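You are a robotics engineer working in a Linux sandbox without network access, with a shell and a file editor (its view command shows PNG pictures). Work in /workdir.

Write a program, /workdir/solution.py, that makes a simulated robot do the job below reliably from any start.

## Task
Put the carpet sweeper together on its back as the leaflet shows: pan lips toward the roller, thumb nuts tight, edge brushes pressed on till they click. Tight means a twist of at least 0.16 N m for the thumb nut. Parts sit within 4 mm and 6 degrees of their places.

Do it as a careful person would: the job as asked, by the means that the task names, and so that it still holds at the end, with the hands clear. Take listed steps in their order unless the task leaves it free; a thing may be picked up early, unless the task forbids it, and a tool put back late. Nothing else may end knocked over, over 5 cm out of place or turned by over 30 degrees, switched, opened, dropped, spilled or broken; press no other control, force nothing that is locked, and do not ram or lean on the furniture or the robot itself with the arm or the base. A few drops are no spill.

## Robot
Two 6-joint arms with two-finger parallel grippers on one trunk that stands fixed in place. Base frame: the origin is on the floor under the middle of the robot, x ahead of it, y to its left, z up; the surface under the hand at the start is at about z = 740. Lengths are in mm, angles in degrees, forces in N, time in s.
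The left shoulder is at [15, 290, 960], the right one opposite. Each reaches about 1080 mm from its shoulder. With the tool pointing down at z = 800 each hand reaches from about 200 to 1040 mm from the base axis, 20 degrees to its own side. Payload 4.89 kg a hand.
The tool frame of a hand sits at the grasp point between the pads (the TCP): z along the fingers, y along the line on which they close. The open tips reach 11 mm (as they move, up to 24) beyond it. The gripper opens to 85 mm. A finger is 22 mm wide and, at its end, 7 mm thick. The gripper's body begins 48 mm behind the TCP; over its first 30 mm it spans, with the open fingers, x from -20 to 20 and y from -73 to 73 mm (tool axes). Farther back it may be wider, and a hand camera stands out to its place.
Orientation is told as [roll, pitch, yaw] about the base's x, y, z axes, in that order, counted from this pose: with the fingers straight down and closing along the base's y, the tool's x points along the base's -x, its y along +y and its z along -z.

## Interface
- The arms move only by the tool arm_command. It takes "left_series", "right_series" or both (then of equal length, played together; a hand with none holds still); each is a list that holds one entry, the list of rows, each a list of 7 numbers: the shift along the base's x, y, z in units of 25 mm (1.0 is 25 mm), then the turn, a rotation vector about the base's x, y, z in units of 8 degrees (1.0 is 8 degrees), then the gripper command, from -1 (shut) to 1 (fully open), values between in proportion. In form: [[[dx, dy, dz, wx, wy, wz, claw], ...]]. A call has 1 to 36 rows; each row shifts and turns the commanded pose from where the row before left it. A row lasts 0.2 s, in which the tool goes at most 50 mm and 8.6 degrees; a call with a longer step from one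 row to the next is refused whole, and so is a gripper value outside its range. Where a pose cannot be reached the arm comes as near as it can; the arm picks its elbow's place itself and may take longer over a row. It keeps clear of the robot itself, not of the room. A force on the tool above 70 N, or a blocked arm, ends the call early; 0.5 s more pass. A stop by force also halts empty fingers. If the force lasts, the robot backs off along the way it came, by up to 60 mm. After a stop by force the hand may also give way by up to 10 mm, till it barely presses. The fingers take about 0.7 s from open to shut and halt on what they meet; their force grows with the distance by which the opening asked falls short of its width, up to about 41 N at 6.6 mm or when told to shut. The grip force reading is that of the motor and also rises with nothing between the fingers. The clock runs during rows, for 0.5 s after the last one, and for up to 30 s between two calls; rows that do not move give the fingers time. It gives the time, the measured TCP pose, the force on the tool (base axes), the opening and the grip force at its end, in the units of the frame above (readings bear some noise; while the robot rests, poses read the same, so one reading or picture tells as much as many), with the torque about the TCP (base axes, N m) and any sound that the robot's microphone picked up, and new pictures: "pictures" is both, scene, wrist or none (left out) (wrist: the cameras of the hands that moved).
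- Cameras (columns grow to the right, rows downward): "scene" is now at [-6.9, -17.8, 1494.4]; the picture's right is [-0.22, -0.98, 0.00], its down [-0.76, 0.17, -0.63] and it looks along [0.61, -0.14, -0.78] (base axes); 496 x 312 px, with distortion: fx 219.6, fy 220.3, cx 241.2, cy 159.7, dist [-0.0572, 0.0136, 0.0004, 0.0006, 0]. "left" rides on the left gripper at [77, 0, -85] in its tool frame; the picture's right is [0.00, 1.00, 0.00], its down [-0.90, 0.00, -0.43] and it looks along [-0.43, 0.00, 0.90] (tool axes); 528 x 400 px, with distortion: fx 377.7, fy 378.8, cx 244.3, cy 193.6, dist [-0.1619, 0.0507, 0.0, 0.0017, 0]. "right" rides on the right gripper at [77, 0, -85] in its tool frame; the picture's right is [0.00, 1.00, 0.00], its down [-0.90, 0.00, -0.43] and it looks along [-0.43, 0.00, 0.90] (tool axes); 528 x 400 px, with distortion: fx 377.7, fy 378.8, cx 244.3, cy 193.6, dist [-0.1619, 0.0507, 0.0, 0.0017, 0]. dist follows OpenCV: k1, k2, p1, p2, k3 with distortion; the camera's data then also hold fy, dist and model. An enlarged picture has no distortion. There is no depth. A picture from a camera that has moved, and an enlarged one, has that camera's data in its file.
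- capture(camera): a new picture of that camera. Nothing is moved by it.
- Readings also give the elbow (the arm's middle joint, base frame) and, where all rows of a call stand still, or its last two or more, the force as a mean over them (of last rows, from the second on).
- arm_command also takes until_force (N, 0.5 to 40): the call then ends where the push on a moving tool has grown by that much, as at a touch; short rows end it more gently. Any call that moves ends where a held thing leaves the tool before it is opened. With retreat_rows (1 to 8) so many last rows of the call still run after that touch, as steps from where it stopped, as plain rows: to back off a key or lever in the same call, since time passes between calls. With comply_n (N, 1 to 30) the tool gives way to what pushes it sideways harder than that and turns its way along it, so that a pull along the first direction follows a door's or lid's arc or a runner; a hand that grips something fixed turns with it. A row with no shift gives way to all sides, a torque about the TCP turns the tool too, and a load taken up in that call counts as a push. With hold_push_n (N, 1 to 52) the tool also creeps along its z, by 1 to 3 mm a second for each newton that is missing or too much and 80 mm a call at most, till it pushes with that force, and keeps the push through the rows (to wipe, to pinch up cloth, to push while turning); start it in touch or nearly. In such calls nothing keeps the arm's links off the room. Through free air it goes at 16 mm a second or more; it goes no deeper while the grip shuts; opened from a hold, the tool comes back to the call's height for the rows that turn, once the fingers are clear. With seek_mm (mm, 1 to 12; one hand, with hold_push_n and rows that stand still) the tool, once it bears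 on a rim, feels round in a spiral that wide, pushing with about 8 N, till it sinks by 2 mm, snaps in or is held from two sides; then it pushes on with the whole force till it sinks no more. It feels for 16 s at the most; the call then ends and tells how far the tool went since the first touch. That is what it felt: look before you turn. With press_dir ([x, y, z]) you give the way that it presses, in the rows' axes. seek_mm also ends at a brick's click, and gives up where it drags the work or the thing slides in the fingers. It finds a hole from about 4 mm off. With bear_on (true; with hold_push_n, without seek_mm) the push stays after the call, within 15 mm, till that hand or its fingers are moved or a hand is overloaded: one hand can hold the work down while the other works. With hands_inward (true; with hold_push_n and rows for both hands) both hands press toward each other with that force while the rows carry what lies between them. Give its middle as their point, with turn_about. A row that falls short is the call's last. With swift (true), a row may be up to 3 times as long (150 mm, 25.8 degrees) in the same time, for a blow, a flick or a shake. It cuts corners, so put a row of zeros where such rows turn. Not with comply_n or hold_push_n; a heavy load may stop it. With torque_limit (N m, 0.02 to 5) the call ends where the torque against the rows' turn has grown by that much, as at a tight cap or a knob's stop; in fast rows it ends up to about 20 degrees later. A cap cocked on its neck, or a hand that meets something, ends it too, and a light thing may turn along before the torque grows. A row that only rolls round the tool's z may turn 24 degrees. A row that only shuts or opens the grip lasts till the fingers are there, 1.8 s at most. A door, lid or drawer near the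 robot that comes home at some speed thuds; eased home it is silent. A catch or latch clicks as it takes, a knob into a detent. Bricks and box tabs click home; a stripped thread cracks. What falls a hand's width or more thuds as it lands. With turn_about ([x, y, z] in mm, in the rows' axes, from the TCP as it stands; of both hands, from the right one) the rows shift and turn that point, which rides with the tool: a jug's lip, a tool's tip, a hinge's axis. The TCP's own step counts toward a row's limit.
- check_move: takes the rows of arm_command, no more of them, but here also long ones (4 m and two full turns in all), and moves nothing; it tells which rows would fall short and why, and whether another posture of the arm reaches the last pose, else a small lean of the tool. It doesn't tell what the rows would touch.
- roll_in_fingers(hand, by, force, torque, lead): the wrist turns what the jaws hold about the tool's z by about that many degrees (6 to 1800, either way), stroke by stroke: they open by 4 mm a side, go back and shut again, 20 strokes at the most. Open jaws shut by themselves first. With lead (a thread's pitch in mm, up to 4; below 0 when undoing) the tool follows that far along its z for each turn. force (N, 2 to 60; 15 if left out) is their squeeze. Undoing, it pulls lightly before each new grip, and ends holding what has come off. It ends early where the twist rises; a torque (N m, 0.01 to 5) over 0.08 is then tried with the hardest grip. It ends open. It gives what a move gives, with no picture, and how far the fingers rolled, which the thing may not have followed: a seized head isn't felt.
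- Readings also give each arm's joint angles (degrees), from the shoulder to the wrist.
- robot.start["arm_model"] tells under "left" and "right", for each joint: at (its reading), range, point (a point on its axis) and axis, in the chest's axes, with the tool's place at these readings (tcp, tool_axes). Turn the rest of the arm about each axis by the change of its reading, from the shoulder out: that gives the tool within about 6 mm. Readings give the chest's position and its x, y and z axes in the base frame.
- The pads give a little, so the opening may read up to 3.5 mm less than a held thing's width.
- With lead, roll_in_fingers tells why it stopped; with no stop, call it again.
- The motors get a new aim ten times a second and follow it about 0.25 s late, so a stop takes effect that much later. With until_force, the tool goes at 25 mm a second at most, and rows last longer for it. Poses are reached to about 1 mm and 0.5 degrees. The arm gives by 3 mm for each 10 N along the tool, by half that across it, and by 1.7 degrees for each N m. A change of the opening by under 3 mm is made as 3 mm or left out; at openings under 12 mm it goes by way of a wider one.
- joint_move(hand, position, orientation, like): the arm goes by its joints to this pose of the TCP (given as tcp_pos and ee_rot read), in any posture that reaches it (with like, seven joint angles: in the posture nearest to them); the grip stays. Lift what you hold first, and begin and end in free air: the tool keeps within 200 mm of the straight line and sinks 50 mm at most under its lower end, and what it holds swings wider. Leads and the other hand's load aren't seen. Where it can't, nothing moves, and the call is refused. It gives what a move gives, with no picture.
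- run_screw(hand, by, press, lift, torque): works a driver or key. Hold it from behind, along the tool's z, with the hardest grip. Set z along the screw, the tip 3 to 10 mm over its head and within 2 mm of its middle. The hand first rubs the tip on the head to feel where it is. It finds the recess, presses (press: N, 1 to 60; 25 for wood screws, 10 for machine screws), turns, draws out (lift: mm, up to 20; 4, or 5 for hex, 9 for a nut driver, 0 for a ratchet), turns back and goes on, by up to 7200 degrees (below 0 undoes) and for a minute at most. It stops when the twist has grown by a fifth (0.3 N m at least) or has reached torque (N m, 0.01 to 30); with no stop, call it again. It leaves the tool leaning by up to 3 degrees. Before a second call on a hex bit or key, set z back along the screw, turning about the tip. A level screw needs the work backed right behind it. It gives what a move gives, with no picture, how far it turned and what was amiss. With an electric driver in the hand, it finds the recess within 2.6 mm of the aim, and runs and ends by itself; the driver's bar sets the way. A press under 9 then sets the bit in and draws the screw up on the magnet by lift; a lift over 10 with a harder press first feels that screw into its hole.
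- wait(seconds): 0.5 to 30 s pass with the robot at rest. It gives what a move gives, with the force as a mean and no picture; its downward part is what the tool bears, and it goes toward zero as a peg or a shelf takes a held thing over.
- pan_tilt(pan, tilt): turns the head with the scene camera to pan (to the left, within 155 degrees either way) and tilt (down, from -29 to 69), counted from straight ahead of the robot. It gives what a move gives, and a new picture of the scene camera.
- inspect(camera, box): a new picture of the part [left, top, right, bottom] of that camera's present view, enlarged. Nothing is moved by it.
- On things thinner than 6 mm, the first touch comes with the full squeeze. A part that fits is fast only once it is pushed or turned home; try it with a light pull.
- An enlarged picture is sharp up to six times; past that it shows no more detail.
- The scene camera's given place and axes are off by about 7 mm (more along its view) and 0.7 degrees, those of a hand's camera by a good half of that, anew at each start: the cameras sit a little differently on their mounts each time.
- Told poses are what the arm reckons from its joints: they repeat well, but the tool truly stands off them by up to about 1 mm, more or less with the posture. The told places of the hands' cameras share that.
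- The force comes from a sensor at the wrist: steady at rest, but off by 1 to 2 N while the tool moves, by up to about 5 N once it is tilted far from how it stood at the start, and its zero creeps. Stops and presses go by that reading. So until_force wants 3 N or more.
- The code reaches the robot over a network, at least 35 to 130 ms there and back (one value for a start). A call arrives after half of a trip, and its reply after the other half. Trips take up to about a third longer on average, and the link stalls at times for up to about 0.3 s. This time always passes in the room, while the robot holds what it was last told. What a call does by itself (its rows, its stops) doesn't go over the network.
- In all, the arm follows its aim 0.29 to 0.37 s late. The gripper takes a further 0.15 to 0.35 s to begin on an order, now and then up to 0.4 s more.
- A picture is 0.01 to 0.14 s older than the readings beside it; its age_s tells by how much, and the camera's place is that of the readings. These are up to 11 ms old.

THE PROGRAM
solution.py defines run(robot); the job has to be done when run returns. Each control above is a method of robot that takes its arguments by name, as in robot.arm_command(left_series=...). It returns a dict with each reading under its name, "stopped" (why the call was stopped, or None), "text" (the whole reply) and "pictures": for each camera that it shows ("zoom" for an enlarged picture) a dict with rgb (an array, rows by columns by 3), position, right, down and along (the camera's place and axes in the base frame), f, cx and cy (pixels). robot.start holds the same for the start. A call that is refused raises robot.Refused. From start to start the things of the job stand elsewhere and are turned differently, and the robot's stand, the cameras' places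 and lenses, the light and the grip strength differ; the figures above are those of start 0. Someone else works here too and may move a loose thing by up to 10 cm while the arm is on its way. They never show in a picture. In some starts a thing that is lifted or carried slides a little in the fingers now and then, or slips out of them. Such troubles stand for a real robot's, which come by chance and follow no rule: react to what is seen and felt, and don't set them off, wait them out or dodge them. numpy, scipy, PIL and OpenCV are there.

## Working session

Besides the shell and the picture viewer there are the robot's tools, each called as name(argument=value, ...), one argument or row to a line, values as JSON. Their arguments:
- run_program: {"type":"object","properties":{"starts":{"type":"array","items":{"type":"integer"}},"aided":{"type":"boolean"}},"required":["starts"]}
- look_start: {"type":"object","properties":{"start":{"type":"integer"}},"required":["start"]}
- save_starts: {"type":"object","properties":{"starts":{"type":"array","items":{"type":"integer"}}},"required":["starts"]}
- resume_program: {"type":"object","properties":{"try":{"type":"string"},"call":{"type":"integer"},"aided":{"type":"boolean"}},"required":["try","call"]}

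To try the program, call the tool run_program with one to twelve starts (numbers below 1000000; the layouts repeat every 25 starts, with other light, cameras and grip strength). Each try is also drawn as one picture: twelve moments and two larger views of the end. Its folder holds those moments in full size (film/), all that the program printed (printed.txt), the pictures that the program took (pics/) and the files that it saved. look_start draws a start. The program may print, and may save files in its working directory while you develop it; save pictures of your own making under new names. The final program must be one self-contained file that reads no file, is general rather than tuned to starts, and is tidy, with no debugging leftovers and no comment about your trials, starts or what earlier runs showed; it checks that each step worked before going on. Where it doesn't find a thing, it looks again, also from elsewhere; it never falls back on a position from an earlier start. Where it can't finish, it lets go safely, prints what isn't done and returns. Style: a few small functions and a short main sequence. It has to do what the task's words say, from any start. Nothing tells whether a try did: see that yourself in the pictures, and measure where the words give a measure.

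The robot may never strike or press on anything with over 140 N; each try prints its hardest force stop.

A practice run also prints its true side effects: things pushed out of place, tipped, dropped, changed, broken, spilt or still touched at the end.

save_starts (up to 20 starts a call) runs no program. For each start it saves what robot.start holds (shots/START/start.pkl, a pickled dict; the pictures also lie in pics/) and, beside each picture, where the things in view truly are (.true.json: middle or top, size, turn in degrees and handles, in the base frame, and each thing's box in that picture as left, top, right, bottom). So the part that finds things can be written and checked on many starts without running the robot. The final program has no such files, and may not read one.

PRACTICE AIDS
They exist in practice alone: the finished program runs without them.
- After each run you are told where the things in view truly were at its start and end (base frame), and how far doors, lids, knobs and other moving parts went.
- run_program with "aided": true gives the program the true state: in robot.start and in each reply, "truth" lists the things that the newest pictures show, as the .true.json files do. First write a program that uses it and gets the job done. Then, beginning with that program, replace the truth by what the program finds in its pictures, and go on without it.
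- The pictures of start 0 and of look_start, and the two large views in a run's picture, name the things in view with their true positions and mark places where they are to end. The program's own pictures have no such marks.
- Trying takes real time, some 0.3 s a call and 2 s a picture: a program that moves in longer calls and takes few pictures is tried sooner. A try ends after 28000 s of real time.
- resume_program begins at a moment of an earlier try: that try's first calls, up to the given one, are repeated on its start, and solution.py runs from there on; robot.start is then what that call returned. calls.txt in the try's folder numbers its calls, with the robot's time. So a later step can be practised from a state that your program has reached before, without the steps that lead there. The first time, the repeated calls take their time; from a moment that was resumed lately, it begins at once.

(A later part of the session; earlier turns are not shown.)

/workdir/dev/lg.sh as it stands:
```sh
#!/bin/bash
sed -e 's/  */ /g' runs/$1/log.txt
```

```bash
cd /workdir; grep -c "AIM off" runs/019_*/log.txt; grep -h "AIM off" runs/019_*/log.txt | sed -e 's/  */ /g' | head -20; for s in 0 4; do echo == $s; dev/lg.sh 019_start$s | grep -v -e refine -e '\* . touch' | cut -c1-200 | grep -A200 -m1 "DONE brush roller" | head -50; done
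```

```text
runs/019_start0/log.txt:1
runs/019_start1/log.txt:0
runs/019_start11/log.txt:0
runs/019_start12/log.txt:0
runs/019_start13/log.txt:24
runs/019_start15/log.txt:38
runs/019_start16/log.txt:0
runs/019_start17/log.txt:0
runs/019_start19/log.txt:0
runs/019_start2/log.txt:0
runs/019_start4/log.txt:1
runs/019_start7/log.txt:24
814/445 AIM off left [-0.3 2.2 -1.3] F [-0.6 0.7 -0.1]
468/230 AIM off right [1.7 -0.5 -9.5] F [0.2 -0.6 -0.5]
480/234 AIM off right [1.4 0.1 -9.4] F [0.5 0.1 0.1]
483/236 AIM off right [0.8 0.5 -8.5] F [0.3 -0.5 0.1]
485/238 AIM off right [0.8 0.3 -7.7] F [0.6 0 0.2]
695/346 AIM off left [0.5 0.4 -14.1] F [-0.1 0.3 -0.5]
704/349 AIM off left [-0.2 -1.6 -13.6] F [-0.1 -0.2 -0.4]
744/370 AIM off left [-0.1 0.8 -11.6] F [-0.5 0.2 -0.4]
746/372 AIM off left [0 1 -11.6] F [-0.5 -0.3 0]
749/374 AIM off left [0.1 0.8 -11] F [-0.6 0.1 -0.4]
754/376 AIM off left [0.3 -0.7 -11] F [-0.1 0 -0.2]
829/415 AIM off left [-0.2 0.1 -11] F [-0.6 0.5 -0.3]
832/417 AIM off left [0.9 -1.2 -10.4] F [-0.3 0.1 -0.7]
835/419 AIM off left [0.2 -1.5 -9.9] F [-1 -0.1 -0.2]
839/421 AIM off left [1.2 -0.6 -9.7] F [0 -0.2 -0.1]
886/448 AIM off left [-0.3 -0.6 -9.3] F [-0.5 -0.3 0.2]
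909/459 AIM off right [0.4 0.2 -14.7] F [0.6 -0.5 -0.1]
919/463 AIM off right [-0.1 0 -15.8] F [0.2 -0.4 0.7]
922/465 AIM off right [-0.3 0.4 -14.6] F [0.8 -0.3 0.6]
925/467 AIM off right [0.4 0 -13.6] F [0.2 -1.2 -0.1]
== 0
476/261 DONE brush roller [0 0 -10]
482/265 examine right v84 wiper strip [-187.9 -300.1 -30.9] -> ([-188.2 -298.9 -26.8 -0.3 -0.1 90],[-188.2 -298.9 -26.8 89.7 -0.1 90]) err[-0.2 0.1 -1.1] tilt0
482/265 plan Plan(1,right,wiper strip,part[-188.2 -298.9 -26.8 0 0 90],grasp[0 0 28.4 0 0 180],seat[95.2 0 -2 0 0 90])
489/268 took wiper strip w 2.90
495/272 DROPPED on purpose wiper strip 57.93
495/272 MISHAP test drop right [-147.5 -257 90 0 0.1 -89.8] w 0.00
519/287 survey v90 wiper strip
519/287 survey v90 wiper strip lying flat [-135 -256 -47]t0
530/292 examine right v92 wiper strip lying flat [-134.5 -256.4 -46.7] -> ([-135.1 -256.6 -42.5 84.9 -0.1 94.6],[-135.1 -256.6 -42.5 -5.1 -0.1 94.6]) err[0.3 0.1 0.2] tilt90
530/292 plan Plan(711,right,wiper strip lying flat,part[-135.1 -256.6 -42.5 -5.1 -0.1 94.6],grasp[-20 -0.4 24.3 0 0 0],seatNone)
543/295 MISHAP the wiper strip lying flat is not between the fingers right [-134.4 -276.5 -17.1 -5.2 -0.4 94.7] w 0.00
566/310 survey v98 wiper strip
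566/310 survey v98 wiper strip lying flat [-124 -258 -45]t1
576/315 examine right v100 wiper strip lying flat [-124.4 -257.9 -45.2] -> ([-127.2 -256.3 -42.1 82.9 0 101.2],[-127.2 -256.3 -42.1 -7.1 0 101.2]) err[0.2 -0.4 0.6] tilt90
576/315 plan Plan(792,right,wiper strip lying flat,part[-127.2 -256.3 -42.1 -7.1 0 101.2],grasp[0 -0.7 25.3 0 0 180],seatNone)
585/318 MISHAP the wiper strip lying flat is not between the fingers right [-129.2 -256.9 -16.3 7.1 -0.1 -78.8] w 0.00
608/333 survey v106 wiper strip
608/333 survey v106 wiper strip lying flat [-127 -258 -44]t4
618/338 examine right v108 wiper strip lying flat [-126.7 -258.2 -43.7] -> ([-127.1 -256.3 -42.3 83.4 0 101.2],[-127.1 -256.3 -42.3 -6.6 0 101.2]) err[0.3 -0.5 0.4] tilt90
618/338 plan Plan(789,right,wiper strip lying flat,part[-127.1 -256.3 -42.3 -6.6 0 101.2],grasp[0 -0.6 25 0 0 180],seatNone)
626/341 * r the force on the tool passed its limit at 70 N (the readings are from after the stop) [-129.5 -257.1 -16.4 6.5 0.1 -78.8] w 0.70 F [2.6 -0.7 3.9]
626/341 MISHAP stopped in row 1 (right hand): the force on the tool passed right [-129.5 -257.1 -16.4 6.5 0.1 -78.8] w 0.70
650/356 survey v114 wiper strip
650/356 survey v114 wiper strip lying flat [-119 -257 -48]t3
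660/361 examine right v116 wiper strip lying flat [-118.7 -257.3 -47.9] -> ([-122.2 -256.7 -42.9 84.8 0 108.1],[-122.2 -256.7 -42.9 -5.2 0 108.1]) err[-0.1 -0.1 -0.2] tilt90
660/361 plan Plan(772,right,wiper strip lying flat,part[-122.2 -256.7 -42.9 -5.2 0 108.1],grasp[52 -0.4 24.3 0 0 180],seatNone)
666/364 MISHAP something is in the fingers' way right [-141.1 -208.5 14 5.2 0 -71.9] w 44.30
688/378 survey v122 wiper strip
688/378 survey v122 wiper strip lying flat [-120 -258 -46]t2
699/383 examine right v124 wiper strip lying flat [-119.9 -257.9 -45.8] -> ([-122.2 -256.6 -41.9 83.5 0 108.1],[-122.2 -256.6 -41.9 -6.5 0 108.1]) err[-0.2 0 0.8] tilt90
699/383 plan Plan(809,right,wiper strip lying flat,part[-122.2 -256.6 -41.9 -6.5 0 108.1],grasp[-52 -0.6 25 0 0 0],seatNone)
711/386 MISHAP the wiper strip lying flat is not between the fingers right [-109.1 -306.6 -16.9 -6.6 -0.1 108.2] w 0.00
735/401 survey v130 wiper strip
735/401 survey v130 wiper strip lying flat [-117 -254 -48]t2
746/406 examine right v132 wiper strip lying flat [-117.4 -254.3 -48] -> ([-119.2 -255.1 -42 84.2 0 113.7],[-119.2 -255.1 -42 -5.8 0 113.7]) err[0.2 -0.1 0.7] tilt90
746/406 plan Plan(797,right,wiper strip lying flat,part[-119.2 -255.1 -42 -5.8 0 113.7],grasp[20 -0.5 24.6 0 0 180],seatNone)
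754/409 MISHAP the wiper strip lying flat is not between the fingers right [-129 -238.4 -16.8 5.6 0 -66.5] w 0.00
777/424 survey v138 wiper strip
777/424 survey v138 wiper strip lying flat [-109 -255 -45]t1
786/429 examine right v140 wiper strip lying flat [-109.5 -255.1 -44.9] -> ([-112.3 -253.9 -41.9 84.2 0 114.8],[-112.3 -253.9 -41.9 -5.8 0 114.8]) err[0.2 -0.6 0.8] tilt90
786/429 plan Plan(783,right,wiper strip lying flat,part[-112.3 -253.9 -41.9 -5.8 0 114.8],grasp[52 -0.5 24.6 0 0 180],seatNone)
793/432 MISHAP something is in the fingers' way right [-137.5 -209.1 13.6 6 0.1 -65.5] w 44.30
814/445 AIM off left [-0.3 2.2 -1.3] F [-0.6 0.7 -0.1]
814/446 survey v146 wiper strip
814/446 survey v146 wiper strip lying flat [-113 -254 -43]t4
824/451 examine right v148 wiper strip lying flat [-112.6 -253.7 -43.5] -> ([-111.9 -253.9 -42.6 87.9 0.3 114.8],[-111.9 -253.9 -42.6 -2.1 0.3 114.8]) err[0.6 -0.6 0.1] tilt90
824/451 plan Plan(697,right,wiper strip lying flat,part[-111.9 -253.9 -42.6 0 0 114.8],grasp[59.9 0 24.4 0 -24 180],seatNone)
834/455 * r the held thing left the tool [-137.7 -198.9 -14.5 -0.1 -23.9 -64.9] w 0.00 F [-0.5 -1.5 2.2]
834/455 MISHAP stopped in row 1 (right hand): the held thing left the tool; right [-137.7 -198.9 -14.5 -0.1 -23.9 -64.9] w 0.00
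836/457 * r the held thing left the tool [-141.8 -190.3 6.2 -0.1 -23.9 -64.9] w 0.00 F [-0.4 -2.2 -0.1]
== 4
819/461 DONE brush roller [0 0 -10]
825/465 examine right v163 wiper strip [-187.8 -300.5 -30.4] -> ([-190.5 -299.8 -26.3 -8.8 -0.1 90],[-190.5 -299.8 -26.3 81.2 -0.1 90]) err[-0.8 -0.7 -0.5] tilt11
825/465 plan Plan(17,right,wiper strip,part[-190.5 -299.8 -26.3 -8.8 -0.1 90],grasp[-25 0 28.4 0 0 180],seat[95.2 0 -2 0 0 90])
833/469 took wiper strip w 2.90
839/473 DROPPED on purpose wiper strip 84.76
839/473 MISHAP test drop right [-136.9 -264.9 90.1 6.8 0.1 -90.1] w 0.00
863/488 survey v169 wiper strip
863/488 survey v169 wiper strip lying flat [-139 -239 -48]t1
874/493 examine right v171 wiper strip lying flat [-138.8 -239.1 -47.9] -> ([-139.2 -239.9 -42.7 -85.3 0.1 82.9],[-139.2 -239.9 -42.7 4.7 0.1 82.9]) err[0.7 -0.9 0.2] tilt90
874/493 plan Plan(1191,right,wiper strip lying flat,part[-139.2 -239.9 -42.7 4.7 0.1 82.9],grasp[-56.1 0.5 25.8 0 -12 0],seatNone)
883/497 MISHAP the wiper strip lying flat is not between the fingers right [-144 -296.6 -16 4.6 -11.7 82.1] w 0.00
907/512 survey v177 wiper strip
907/512 survey v177 wiper strip lying flat [-140 -242 -47]t7
916/517 examine right v179 wiper strip lying flat [-140.1 -242.5 -46.9] -> ([-143.5 -238.8 -42.7 -85.1 0 79.6],[-143.5 -238.8 -42.7 4.9 0 79.6]) err[0.3 0 0.2] tilt90
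916/517 plan Plan(1275,right,wiper strip lying flat,part[-143.5 -238.8 -42.7 4.9 0 79.6],grasp[56.1 0.6 26 0 -12 180],seatNone)
926/520 MISHAP something is in the fingers' way right [-127.3 -178.1 37.8 -4.7 -11.9 -99.4] w 44.30
949/534 survey v185 wiper strip
949/534 survey v185 wiper strip lying flat [-143 -241 -46]t2
960/539 examine right v187 wiper strip lying flat [-143.4 -240.6 -45.8] -> ([-143.6 -238.8 -42.5 -84.4 0.1 79.6],[-143.6 -238.8 -42.5 5.6 0.1 79.6]) err[0.3 0 0.4] tilt90
960/539 plan Plan(1258,right,wiper strip lying flat,part[-143.6 -238.8 -42.5 5.6 0.1 79.6],grasp[-52 0.5 24.4 0 0 0],seatNone)
968/542 MISHAP something is in the fingers' way right [-150.7 -290.8 -12.5 5.6 0.2 79.7] w 44.60
991/556 survey v193 wiper strip [-157 -229 -26]t20
991/556 survey v193 wiper strip lying flat [-143 -241 -44]t2
998/560 examine left v195 wiper strip [-156.5 -228.9 -25.7] -> ([-143.5 -238.9 -42.5 -83.3 -0.1 79.5],[-143.5 -238.9 -42.5 6.7 -0.1 79.5]) err[0.3 0 0.3] tilt90
998/560 plan Plan(1274,right,wiper strip lying flat,part[-143.5 -238.9 -42.5 6.7 -0.1 79.5],grasp[-52 0.7 25.1 0 0 0],seatNone)
1012/564 MISHAP something is in the fingers' way right [-151.1 -291 -13.2 6.8 0.1 79.5] w 44.60
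1035/578 survey v201 wiper strip
1035/578 survey v201 wiper strip lying flat [-142 -240 -47]t3
1045/583 examine right v203 wiper strip lying flat [-142.3 -240.2 -46.9] -> ([-143.6 -238.8 -42.5 -85.1 0 79.6],[-143.6 -238.8 -42.5 4.9 0 79.6]) err[0.3 -0.1 0.4] tilt90
1045/583 plan Plan(1282,right,wiper strip lying flat,part[-143.6 -238.8 -42.5 4.9 0 79.6],grasp[56.1 0.6 26 0 -12 180],seatNone)
1055/586 MISHAP something is in the fingers' way right [-127 -176.4 37.9 -5 -11.8 -99.4] w 44.30
1078/600 survey v209 wiper strip
1078/600 survey v209 wiper strip lying flat [-143 -238 -46]t1
1089/605 examine right v211 wiper strip lying flat [-143.4 -238.1 -46.2] -> ([-143.8 -238.9 -42.5 -84.4 0.1 79.6],[-143.8 -238.9 -42.5 5.6 0.1 79.6]) err[0.1 -0.1 0.4] tilt90
1089/605 plan Plan(1291,right,wiper strip lying flat,part[-143.8 -238.9 -42.5 5.6 0.1 79.6],grasp[-52 0.5 24.4 0 0 0],seatNone)
1097/608 MISHAP something is in the fingers' way right [-150.8 -290.6 -12.8 5.8 0.1 79.8] w 44.60
1120/622 survey v217 wiper strip
1120/622 survey v217 wiper strip lying flat [-141 -242 -46]t7
1130/627 examine right v219 wiper strip lying flat [-140.6 -242.4 -45.8] -> ([-143.5 -238.7 -42.7 -84.8 0 79.6],[-143.5 -238.7 -42.7 5.2 0 79.6]) err[0.4 0 0.2] tilt90
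1130/627 plan Plan(1288,right,wiper strip lying flat,part[-143.5 -238.7 -42.7 5.2 0 79.6],grasp[-52 0.4 24.4 0 0 0],seatNone)
1138/630 MISHAP something is in the fingers' way right [-151.4 -290.5 -12.5 5.3 -0.1 79.7] w 44.60
1160/644 survey v225 wiper strip
1160/644 survey v225 wiper strip lying flat [-144 -241 -46]t2
1171/649 examine right v227 wiper strip lying flat [-143.6 -240.6 -46.3] -> ([-143.7 -238.8 -42.7 -84.7 0.1 79.6],[-143.7 -238.8 -42.7 5.3 0.1 79.6]) err[0.2 0 0.2] tilt90
1171/649 plan Plan(1298,right,wiper strip lying flat,part[-143.7 -238.8 -42.7 5.3 0.1 79.6],grasp[-52 0.4 24.3 0 0 0],seatNone)
1179/652 MISHAP something is in the fingers' way right [-151.1 -291.1 -12.7 5.4 0.2 79.6] w 44.60
1202/666 survey v233 wiper strip
1202/666 survey v233 wiper strip lying flat [-143 -241 -44]t2
1212/671 examine right v235 wiper strip lying flat [-143.4 -241 -43.8] -> ([-143.8 -238.6 -42.8 -85.1 0 79.6],[-143.8 -238.6 -42.8 4.9 0 79.6]) err[0 -0.9 0.1] tilt90
1212/671 plan Plan(1271,right,wiper strip lying flat,part[-143.8 -238.6 -42.8 4.9 0 79.6],grasp[56.1 0.6 26.1 0 -12 180],seatNone)
```

```bash
cd /workdir; dev/lg.sh 019_start13 | grep -v -e refine | cut -c1-420 | grep -B32 -A6 -m1 "AIM off"
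```

```text
284/136 seen_at v46 [-0.2 103.2 1.3 0 -0.1 180] err[0.7 -0.6 0.5] tilt0
284/136 DONE axle cover [0 103 1.5]
296/141 examine right v48 edge brush [-220.2 -172.9 -30.7] -> ([-219.9 -172.7 -29.9 -0.4 1.5 9.1]) err[-1.5 0.2 -1.8] tilt0
296/141 plan Plan(-0,right,edge brush,part[-219.9 -172.7 -29.9 0 0 0],grasp[0 0 13 0 0 0],seat[44 -148 1.5 0 0 90])
304/144 took edge brush w 28.30
310/148 DROPPED on purpose edge brush -28.34
310/148 MISHAP test drop right [-220.6 -174.5 28.8 0.1 -2.7 -0.1] w 0.00
335/163 survey v54 edge brush [-218 -175 -31]t174 [-181 -6 -31]t1 [41 -246 -31]t2 [-129 -142 -31]t1 [61 -256 -39]t126 [44 -148 2]t0
347/168 examine right v56 edge brush [44 -148 1.5] -> () 
354/172 examine right v58 edge brush [-181 -6.4 -30.9] -> ([-181.2 -5.5 -30.1 2 -0.6 154.7]) 
354/172 plan Plan(1,right,edge brush,part[-181.2 -5.5 -30.1 0 0 0],grasp[0 0 13 0 0 0],seat[44 -148 1.5 0 0 90])
362/175 took edge brush w 27.60
367/178 * r heard: thud [-150.1 -25.2 90.9 0 0 11.9] w 42.80 F [0.1 0.1 -0.6]
369/179 DROPPED on purpose edge brush 35.88
369/179 MISHAP test drop right [-150.1 -25.2 90.9 0 0 11.9] w 0.00
393/194 survey v64 edge brush [-128 -143 -31]t172 [-150 -25 -31]t6 [-218 -174 -31]t176 [41 -246 -31]t0 [62 -253 -38]t131 [44 -148 2]t0
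406/199 examine right v66 edge brush [44 -148 1.5] -> () 
413/203 examine right v68 edge brush [-150.4 -25.1 -31] -> ([-150.5 -24.8 -30.2 1 0.9 129.2]) 
413/203 plan Plan(1,right,edge brush,part[-150.5 -24.8 -30.2 0 0 0],grasp[0 0 13 0 0 0],seat[44 -148 1.5 0 0 90])
421/206 took edge brush w 28.30
427/208 in_hand v68 [0 0 0 0 0 0] 
430/210 * r touch [38.6 -147.3 24.6 0 0.1 90] w 28.30 F [0.4 -0.1 0.9]
431/211 * r touch [38.6 -147.2 24.6 0 0.1 90] w 28.30 F [0.2 0 1.3]
434/213 * r touch [44.3 -147.6 15.9 0 0.1 90] w 28.30 F [0.2 0.1 1.3]
435/214 * r touch [44.3 -147.7 15.9 0 -0.4 90] w 28.30 F [0.2 -0.5 1.2]
435/214 insert True [0.3 0.4 1.4]
444/220 seen_at v70 [45.2 -148.1 3.4 -6.5 5.1 90] 
451/222 * l touch [0 116.6 27.1 0.1 0 -0.2] w 0.00 F [0.1 0.1 0.4]
452/223 * l touch [0.1 116.5 27.1 0.1 0.1 -0.2] w 0.00 F [0 -0.2 0.4]
452/223 touch -0.18
454/224 * l [0.4 116.5 26.8 0.2 -0.1 -0.2] w 0.00 F [-5 2.6 19.1]
464/228 * r heard: snap [44.8 -147.9 19.3 -0.6 0.3 90.4] w 28.10 F [-9.2 -0.3 19]
468/230 AIM off right [1.7 -0.5 -9.5] F [0.2 -0.6 -0.5]
470/231 * l [0 116.5 26.9 0.1 0 -0.2] w 0.00 F [0.6 0.1 2.5]
472/232 press_on None
472/232 DONE edge brush [44 -148 1.5]
480/234 AIM off right [1.4 0.1 -9.4] F [0.5 0.1 0.1]
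483/236 AIM off right [0.8 0.5 -8.5] F [0.3 -0.5 0.1]
483/237 examine right v72 edge brush [41.4 -245.8 -30.9] -> ([41.2 -245.3 -30 -1.3 0.3 26.4]) 
```

```bash
cd /workdir; python3 dev/vw.py 019_start0 91 92 99 108; cp dev/v.png dev/v2.png; python3 dev/vw.py 019_start16 29 30 43 44 51 52
```

```text
(no output)
```

View /workdir/dev/v2.png

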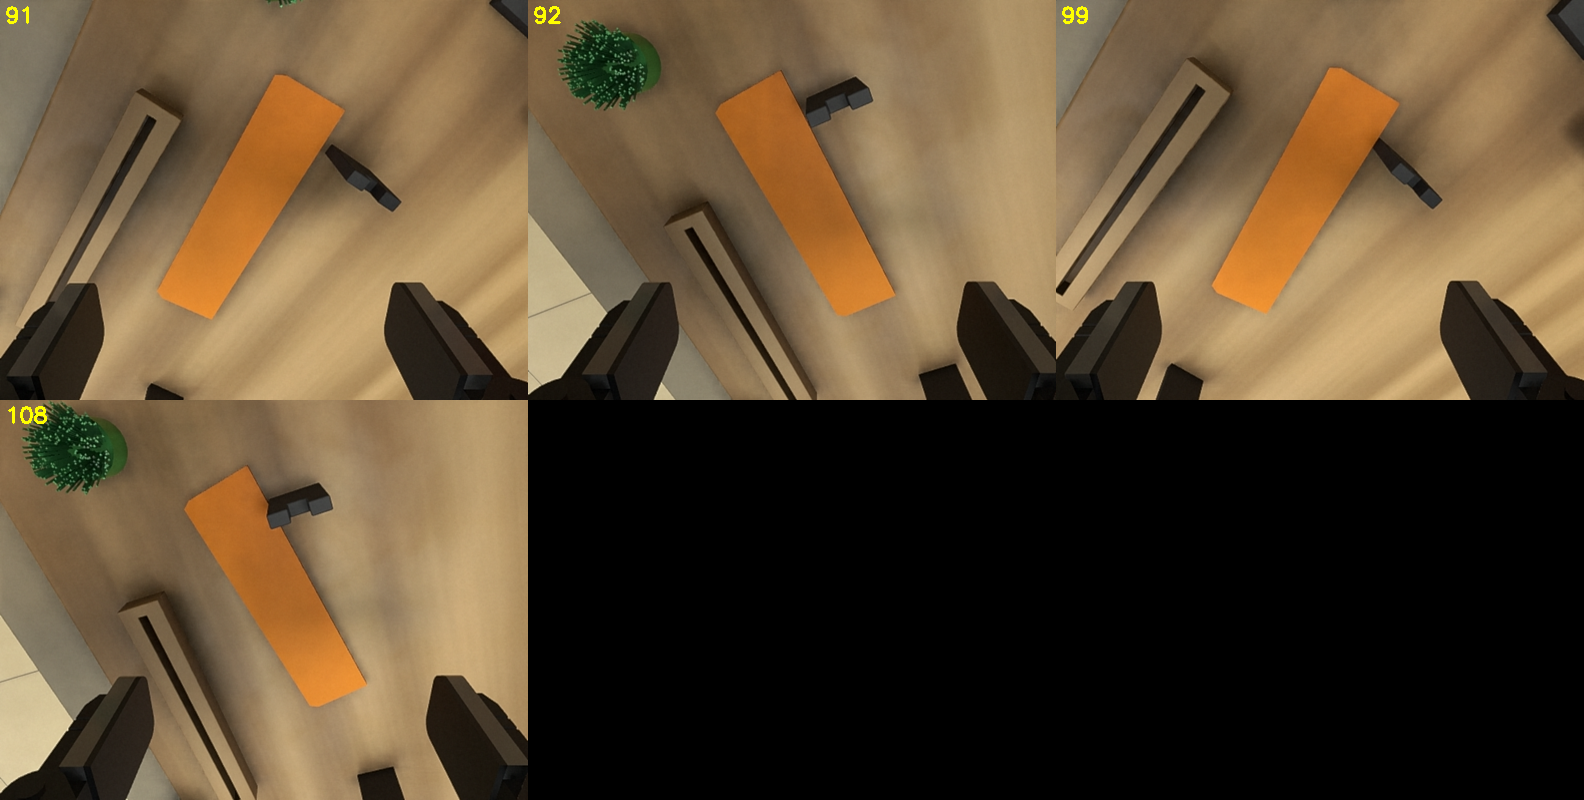

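View /workdir/dev/v.png

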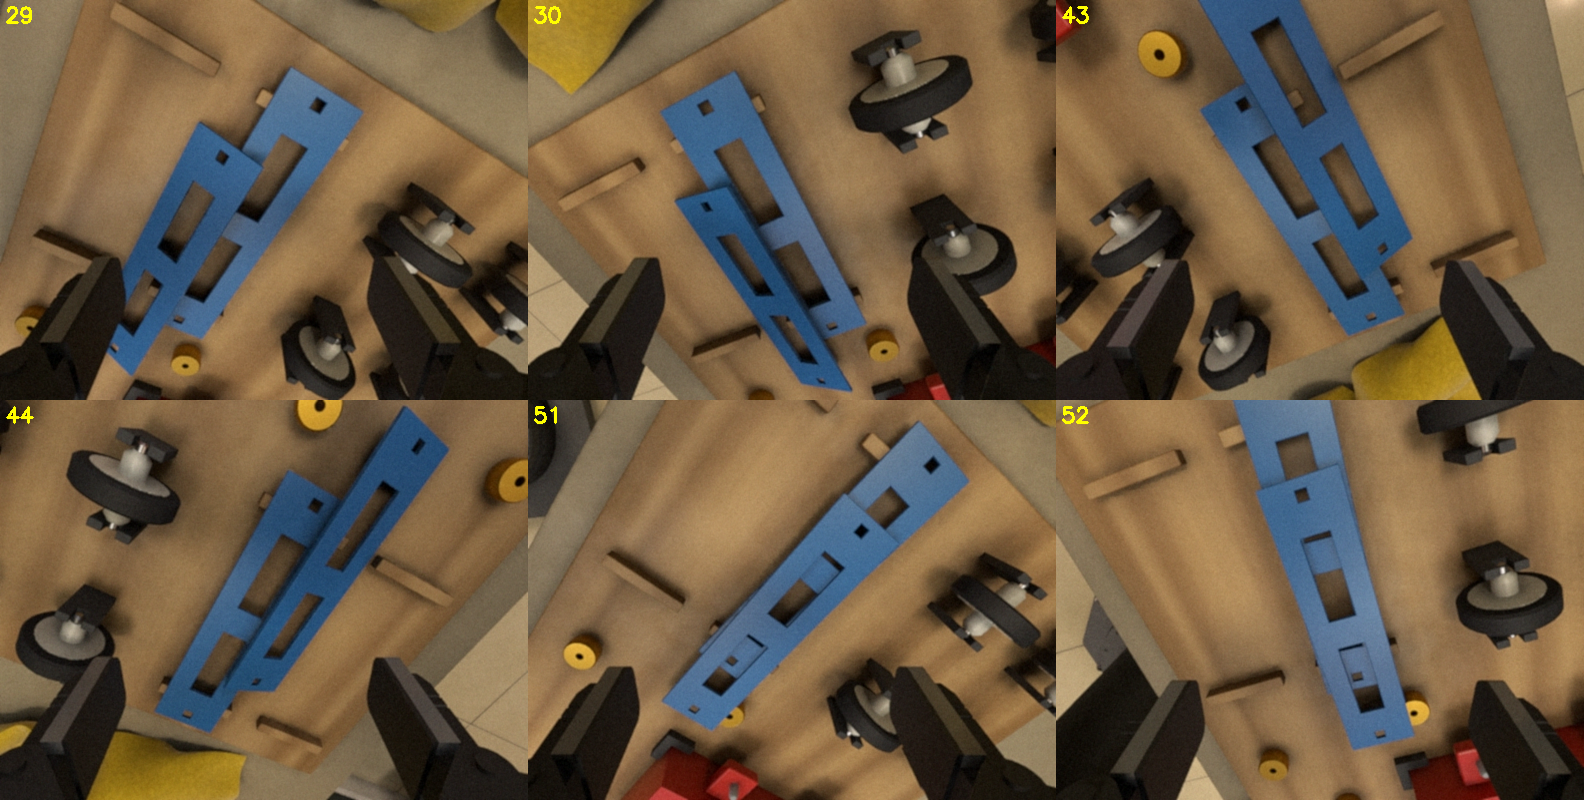

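```bash
cd /workdir; dev/lg.sh 019_start19 | grep -v -e refine -e '\* . touch' -e 'survey' | cut -c1-180 | grep -A200 -m1 "DONE wiper" | head -75
```

```text
120/60 DONE wiper strip [95.2 0 -2]
131/65 examine left v26 wheel [-12.6 260.5 -15.9] -> ([-12.2 260.4 -13.1 -0.3 0 179.9]) err[0.6 -0.4 -0.7] tilt11
131/65 plan Plan(-3,left,wheel,part[-12.2 260.4 -13.1 0 0 179.9],grasp[0 0 34.5 0 0 180],seat[36 -103 -10 0 0 -180])
138/68 took wheel w 11.90
144/72 DROPPED on purpose wheel 92.00
144/72 MISHAP test drop left [2 168.5 90 0 0 -0.1] w 0.00
181/92 examine left v34 wheel [72.6 258.3 -16.9] -> ([72.9 260.9 -13.9 -0.3 0 180]) err[0.5 0.4 -1.5] tilt11
181/92 plan Plan(-3,left,wheel,part[72.9 260.9 -13.9 0 0 180],grasp[0 0 34.5 0 0 180],seat[36 -103 -10 0 0 -180])
188/95 took wheel w 11.90
193/98 in_hand v35 [-0.7 0 1.9 0 0 0] err[-0.6 -1 0.1] tilt11
197/100 insert True [-0.1 -0.5 0.8]
205/106 seen_at v37 [36 -103.3 -9.5 0.4 -0.1 0] err[-0.6 -0.4 0] tilt11
205/106 DONE wheel [36 -103 -10]
212/110 examine left v39 wheel [-12.6 361 -17.1] -> ([-13 360.5 -13.2 0.2 -0.1 0]) err[0.6 0.4 -0.8] tilt11
212/110 plan Plan(-4,left,wheel,part[-13 360.5 -13.2 0 0 0],grasp[0 0 34.5 0 0 0],seat[-36 -103 -10 0 0 0])
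219/113 took wheel w 11.90
224/117 DROPPED on purpose wheel 33.30
224/117 MISHAP test drop left [-14.8 326.9 90.4 0.1 -0.1 0.1] w 0.00
260/137 examine left v47 wheel [33.3 316 -17.7] -> ([33 318 -18.9 0 0 30]) err[0.5 0.5 -1.5] tilt31
260/137 plan Plan(95,left,wheel,part[33 318 -18.9 0 0 30],grasp[0 0 34.5 0 0 0],seat[-36 -103 -10 0 0 0])
268/140 took wheel w 11.90
272/143 in_hand v48 [-0.1 0 0.6 0 0 0] err[0.8 -0.4 -0.4] tilt30
276/145 insert True [0.5 0.1 -0.3]
284/151 seen_at v50 [-36.3 -102.8 -9.3 0.5 -0.1 -0.2] err[0.3 -0.3 0.1] tilt34
284/151 DONE wheel [-36 -103 -10]
292/155 examine left v52 fallen wheel [-11 361 -11.3] -> () 
298/159 examine left v54 fallen wheel [84.2 359.3 -22.3] -> ([72.2 360.9 -13.4 0 0 179.9]) err[0.5 0.1 -0.9] tilt11
298/159 plan Plan(23,left,wheel,part[72.2 360.9 -13.4 0 0 179.9],grasp[0 0 34.5 0 0 180],seat[36 103 -10 0 0 -180])
304/162 took wheel w 11.90
310/166 DROPPED on purpose wheel 79.41
310/166 MISHAP test drop left [61.3 282.8 90 0 0 0.1] w 0.00
347/186 examine left v62 wheel [-127.4 -247.3 -11.7] -> () 
354/190 examine left v64 wheel [56.3 217.2 -16.1] -> () 
365/195 examine right v66 wheel [-126.3 -337.8 -6.1] -> () 
370/199 examine right v68 wheel [-126.2 -302.3 -15] -> () 
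380/204 examine left v70 fallen wheel [1 150.5 -22.5] -> ([-0.6 150.2 -21.2 42.7 0 1.2],[-0.6 150.2 -21.2 42.1 23.9 157]) err[0.3 -0.3 -0.7] tilt43
380/204 plan Plan(417,left,wheel,part[-0.6 150.2 -21.2 42.7 0 1.2],grasp[0 0 34.5 0 0 0],seat[36 103 -10 0 0 0])
389/208 MISHAP something is in the fingers' way left [-0.4 115.9 15.4 42.6 0 1.1] w 24.10
422/227 examine left v78 wheel [36 103 -10] -> () 
433/232 examine right v80 wheel [-133.5 -340.1 -2.1] -> () 
445/237 examine left v82 fallen wheel [0 150.8 -22.7] -> ([-0.7 150.7 -20.9 41.7 0 1.2],[-0.7 150.7 -20.9 -41.7 27 28.3]) err[0.2 0.1 -0.5] tilt42
445/237 plan Plan(447,left,fallen wheel,part[-0.7 150.7 -20.9 0 48.3 91.2],grasp[-6.8 0 15.4 0 -24 0],seatNone)
454/241 MISHAP something is in the fingers' way left [-0.8 164.3 7.5 0.2 24.3 91.1] w 63.90
491/260 examine left v90 wheel [36 103 -10] -> () 
498/264 examine left v92 wheel [-131.5 -244.7 -14] -> () 
510/269 examine right v94 wheel [-121.7 -307.7 -21.6] -> () 
517/273 examine right v96 wheel [99.9 -353.2 -12.7] -> () 
523/277 examine right v98 fallen wheel [-72 -338.3 -25] -> () 
534/282 examine left v100 fallen wheel [-0.6 148.7 -23.8] -> ([-0.7 150.7 -20.8 42 0 2.3],[-0.7 150.7 -20.8 13.2 46.6 110.3]) err[0.2 0.2 -0.4] tilt42
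534/282 plan Plan(503,left,wheel,part[-0.7 150.7 -20.8 42 0 2.3],grasp[0 0 34.5 0 0 0],seat[36 103 -10 0 0 0])
542/286 MISHAP something is in the fingers' way left [1.4 117.1 16 42 0.1 2.1] w 24.80
578/305 examine left v108 wheel [36 103 -10] -> () 
588/310 examine right v110 wheel [-121.6 -293.8 -30.6] -> () 
597/314 examine right v112 wheel [-126.1 -334.1 -9] -> () 
609/319 examine left v114 fallen wheel [-0.7 150.1 -20.6] -> ([-1.1 151.2 -20.5 41.7 0 2.4],[-1.1 151.2 -20.5 -0.3 48.3 91.9]) err[-0.3 -0.4 -0.1] tilt42
609/319 plan Plan(471,left,fallen wheel,part[-1.1 151.2 -20.5 0 48.3 92.4],grasp[-9.9 0 13.6 0 -36 0],seatNone)
618/323 MISHAP something is in the fingers' way left [-0.5 158 10.6 0.3 12.5 92.3] w 63.20
654/342 examine left v122 wheel [36 103 -10] -> () 
660/346 examine left v124 wheel [-123 -249.7 -19.9] -> () 
673/351 examine right v126 wheel [-127.7 -299.2 -14.8] -> () 
682/355 examine right v128 wheel [-123.7 -342 -17.1] -> () 
692/360 examine left v130 wheel [-18 370 -14.2] -> () err[-44.5 38 10.3] tilt93
692/360 FAILED gave up wheel
700/365 examine left v132 wheel [72.6 360 -16.1] -> () err[46.1 27.9 8.3] tilt93
706/369 examine left v134 fallen wheel [0 149.7 -23.5] -> ([-1.5 151 -19.8 41 0 2.5],[-1.5 151 -19.8 1.8 49 94.8]) err[0.3 -0.6 0.7] tilt42
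706/369 plan Plan(407,left,fallen wheel,part[-1.5 151 -19.8 0 49 92.5],grasp[-14.6 0 8.4 0 -60 0],seatNone)
714/373 MISHAP something is in the fingers' way left [-1.1 145.1 11.6 -0.1 -10.9 92.4] w 63.20
750/392 examine left v142 wheel [-36 103 -10] -> () 
760/397 examine right v144 wheel [-127 -247.1 -11.3] -> () 
772/402 examine left v146 wheel [56.2 220.3 -16.7] -> () 
777/406 examine left v148 fallen wheel [-0.3 151.5 -21.3] -> ([-1.1 151.1 -20.7 41.9 0 2.6],[-1.1 151.1 -20.7 36.5 33.8 145.6]) err[0.7 -0.5 -0.3] tilt42
777/406 plan Plan(505,left,wheel,part[-1.1 151.1 -20.7 41.9 0 2.6],grasp[0 0 34.5 0 0 0],seat[-36 103 -10 0 0 0])
786/410 MISHAP something is in the fingers' way left [0.4 116.8 16.9 41.9 0 2.4] w 24.50
820/429 examine left v156 wheel [-36 103 -10] -> () 
831/434 examine right v158 wheel [-127.7 -249 -10.2] -> () 
```

```bash
cd /workdir; python3 dev/vw.py 019_start19 69 70 129 131 55 56 ; cp dev/v.png dev/v2.png; dev/lg.sh 019_start4 | grep -v -e refine -e '\* . touch' -e 'survey' | cut -c1-180 | grep -B200 -m1 "DONE brush roller" | head -62
```

```text
23/13 fit_shell (0.75,[17.2 -9.4 -0.1 0 0 -1.5],[-0.4 -4.2 3.4 0 -0.1 -0.1]) 0.36 0.42 0.75 0.75 0.75
57/28 fit_shell (0.73,[17 -9.2 -0.2 0 0 -1.4],[-0.8 -1.4 -6.7 0.1 -0.2 0]) 0.72 0.73 0.73 0.72 0.29
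97/47 examine right v22 dust pan [173.9 -298.6 -33.9] -> ([169 -297.6 -27.5 0.7 -3.4 160.7]) err[-0.1 -0.5 -0.6] tilt4
97/47 plan Plan(13,right,dust pan,part[169 -297.6 -27.5 0.7 -3.4 160.7],grasp[0 0 23.9 0 0 180],seat[61.2 0 -20 0 0 90])
105/50 took dust pan w 56.20
110/53 * r heard: thud [153.3 -254.4 89.8 -0.4 2.6 -30] w 71.60 F [0 -0.3 -0.4]
112/54 DROPPED on purpose dust pan 46.99
112/54 MISHAP test drop right [153.3 -254.3 89.8 -0.4 2.6 -30] w 0.00
146/74 examine right v30 dust pan [174.1 -237.9 -34] -> ([170 -236.3 -27.8 -0.4 -3.6 162.9]) err[0.1 -0.3 -0.9] tilt4
146/74 plan Plan(33,right,dust pan,part[170 -236.3 -27.8 -0.4 -3.6 162.9],grasp[0 0 23.9 0 0 180],seat[61.2 0 -20 0 0 90])
157/80 MISHAP something is in the fingers' way right [171.1 -236.7 2.2 0.3 3.6 -17.1] w 68.40
191/99 examine right v38 dust pan [173 -234.8 -34.3] -> ([169.8 -236.3 -27.4 -0.2 -3.5 162.8]) err[-0.1 -0.3 -0.5] tilt4
191/99 plan Plan(176,right,dust pan,part[169.8 -236.3 -27.4 -0.2 -3.5 162.8],grasp[6.5 0 22.5 0 -24 180],seat[61.2 0 -20 0 0 90])
200/103 took dust pan w 56.20
206/106 in_hand v39 [0 0 0 0 0 0] err[0 0.4 5.9] tilt1
212/109 insert True [0 -0.2 6]
220/115 seen_at v41 [61.3 -0.5 -20.1 -1.1 0.6 90.3] err[0.2 0.4 -0.3] tilt0
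220/115 DONE dust pan [61.2 0 -20]
227/119 examine right v43 dust pan [-15.6 -299.8 -27.2] -> ([-17.1 -300.6 -24.4 -1 0.1 90]) err[0.3 -1 -0.5] tilt0
227/119 plan Plan(262,right,dust pan,part[-17.1 -300.6 -24.4 0 0 90],grasp[0 0 23.9 0 0 180],seat[-61.2 0 -20 0 0 -90])
235/122 took dust pan w 56.20
242/126 DROPPED on purpose dust pan 77.16
242/126 MISHAP test drop right [-28 -224.8 89.8 0.2 0 -44] w 0.00
275/146 examine right v51 dust pan [-49 -227.5 -22.9] -> ([-38.8 -225.8 -8.8 -33.2 -4.6 124]) err[0.1 -0.7 -1.9] tilt37
275/146 plan Plan(668,right,dust pan,part[-38.8 -225.8 -8.8 -33.2 -4.6 124],grasp[0 0 23.9 0 0 180],seat[-61.2 0 -20 0 0 -90])
286/152 MISHAP something is in the fingers' way right [-55 -241.6 26.4 33.3 4.7 -56.2] w 68.40
288/153 AIM off right [-2.7 0.2 -0.5] F [0.8 0 -0.3]
318/171 examine right v59 dust pan [-51.6 -227.4 -23.3] -> ([-39.2 -225.8 -8.8 -28.9 -4.8 125.5]) err[0.6 -1.7 -1.9] tilt32
318/171 plan Plan(548,right,dust pan,part[-39.2 -225.8 -8.8 -28.9 -4.8 125.5],grasp[-6.5 0 22.5 0 24 180],seat[-61.2 0 -20 0 0 -90])
328/175 MISHAP something is in the fingers' way right [-42.7 -241.7 13.8 32 25.5 -42] w 68.00
360/194 examine right v67 dust pan [-42.4 -231 -33.4] -> () err[-2.6 -6.9 -26.5] tilt33
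368/198 examine right v69 dust pan [-129.4 -466.2 -20.9] -> () 
373/202 examine right v71 dust pan [-66.7 -300.4 -22.1] -> () 
421/232 examine right v85 dust pan [-121 -452.3 -22.4] -> () 
427/236 examine right v87 dust pan [-52.8 -226.3 -24.4] -> ([-39.1 -225.8 -8.9 -29.3 -4.9 125.2]) err[0.6 -1.7 -2] tilt33
427/236 plan Plan(416,right,dust pan,part[-39.1 -225.8 -8.9 -29.3 -4.9 125.2],grasp[-6.5 0 22.5 0 24 180],seat[-61.2 0 -20 0 0 -90])
436/240 MISHAP something is in the fingers' way right [-43.5 -242.3 15 32.6 25.6 -42] w 68.40
468/259 examine right v95 dust pan [-49 -227.4 -23.3] -> ([-39 -225.7 -8.4 -29.4 -5 125.2]) err[0.8 -1.6 -1.5] tilt33
468/259 plan Plan(442,right,dust pan,part[-39 -225.7 -8.4 -29.4 -5 125.2],grasp[-6.5 0 22.5 0 24 180],seat[-61.2 0 -20 0 0 -90])
478/263 MISHAP something is in the fingers' way right [-43 -241.8 15 32.7 25.7 -41.9] w 68.40
510/282 examine right v103 dust pan [-51.3 -230.6 -22.7] -> ([-38.9 -225.5 -7.7 -29.4 -5 125.2]) err[-0.1 -1.3 -0.8] tilt33
510/282 plan Plan(453,right,dust pan,part[-38.9 -225.5 -7.7 -29.4 -5 125.2],grasp[3.3 0 23.6 0 -12 180],seat[-61.2 0 -20 0 0 -90])
522/289 MISHAP something is in the fingers' way right [-50.6 -233.2 21.9 29.2 -5.4 -60.3] w 68.40
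555/308 examine right v111 dust pan [-40.3 -230.1 -34.7] -> ([-39.7 -221.5 -8.3 -30.4 -3.9 127.5]) err[-2 1.7 -1.4] tilt34
555/308 plan Plan(351,right,dust pan,part[-39.7 -221.5 -8.3 -30.4 -3.9 127.5],grasp[-6.5 0 22.5 0 24 180],seat[-61.2 0 -20 0 0 -90])
565/313 MISHAP something is in the fingers' way right [-43.9 -237.8 14.9 33.3 24.2 -39.2] w 68.40
596/332 examine right v119 dust pan [-127.3 -447.1 -33] -> () 
627/350 examine right v127 dust pan [-122.6 -448.3 -22.2] -> () 
648/363 FAILED gave up dust pan
659/369 examine right v135 brush roller [-106.9 -295.1 -12.6] -> ([-108.6 -293.6 -12.3 0 -0.1 90]) err[0.6 -0.6 0.6] tilt69
659/369 plan Plan(10,right,brush roller,part[-108.6 -293.6 -12.3 0 0 90],grasp[-30 0 17.1 0 0 0],seat[0 0 -10 0 0 90])
666/372 took brush roller w 49.70
672/376 DROPPED on purpose brush roller 29.77
672/376 MISHAP test drop right [-97.7 -295.2 90.5 0 0.2 90.2] w 0.00
707/396 examine right v143 brush roller [-144.2 -271 -15.4] -> ([-145.6 -269.9 -14.6 0 -3.7 114.5]) err[0.1 -0.2 0.3] tilt8
707/396 plan Plan(496,right,brush roller,part[-145.6 -269.9 -14.6 0 -3.7 114.5],grasp[-33.6 0 16.7 0 12 180],seat[0 0 -10 0 0 90])
716/400 took brush roller w 49.70
722/404 DROPPED on purpose brush roller -22.30
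722/404 MISHAP test drop right [-132.4 -301.3 43.3 -0.1 7.9 -65.6] w 0.00
754/424 examine right v151 brush roller [-136.6 -262.8 -17.6] -> ([-136.5 -262.7 -19.1 0 -0.1 120.2]) err[0.8 -0.5 -0.2] tilt25
754/424 plan Plan(709,right,brush roller,part[-136.5 -262.7 -19.1 0 0 120.2],grasp[30 0 17.1 0 0 180],seat[0 0 -10 0 0 90])
761/427 MISHAP something is in the fingers' way right [-150.9 -236.3 6.8 0 0 -59.8] w 62.30
```

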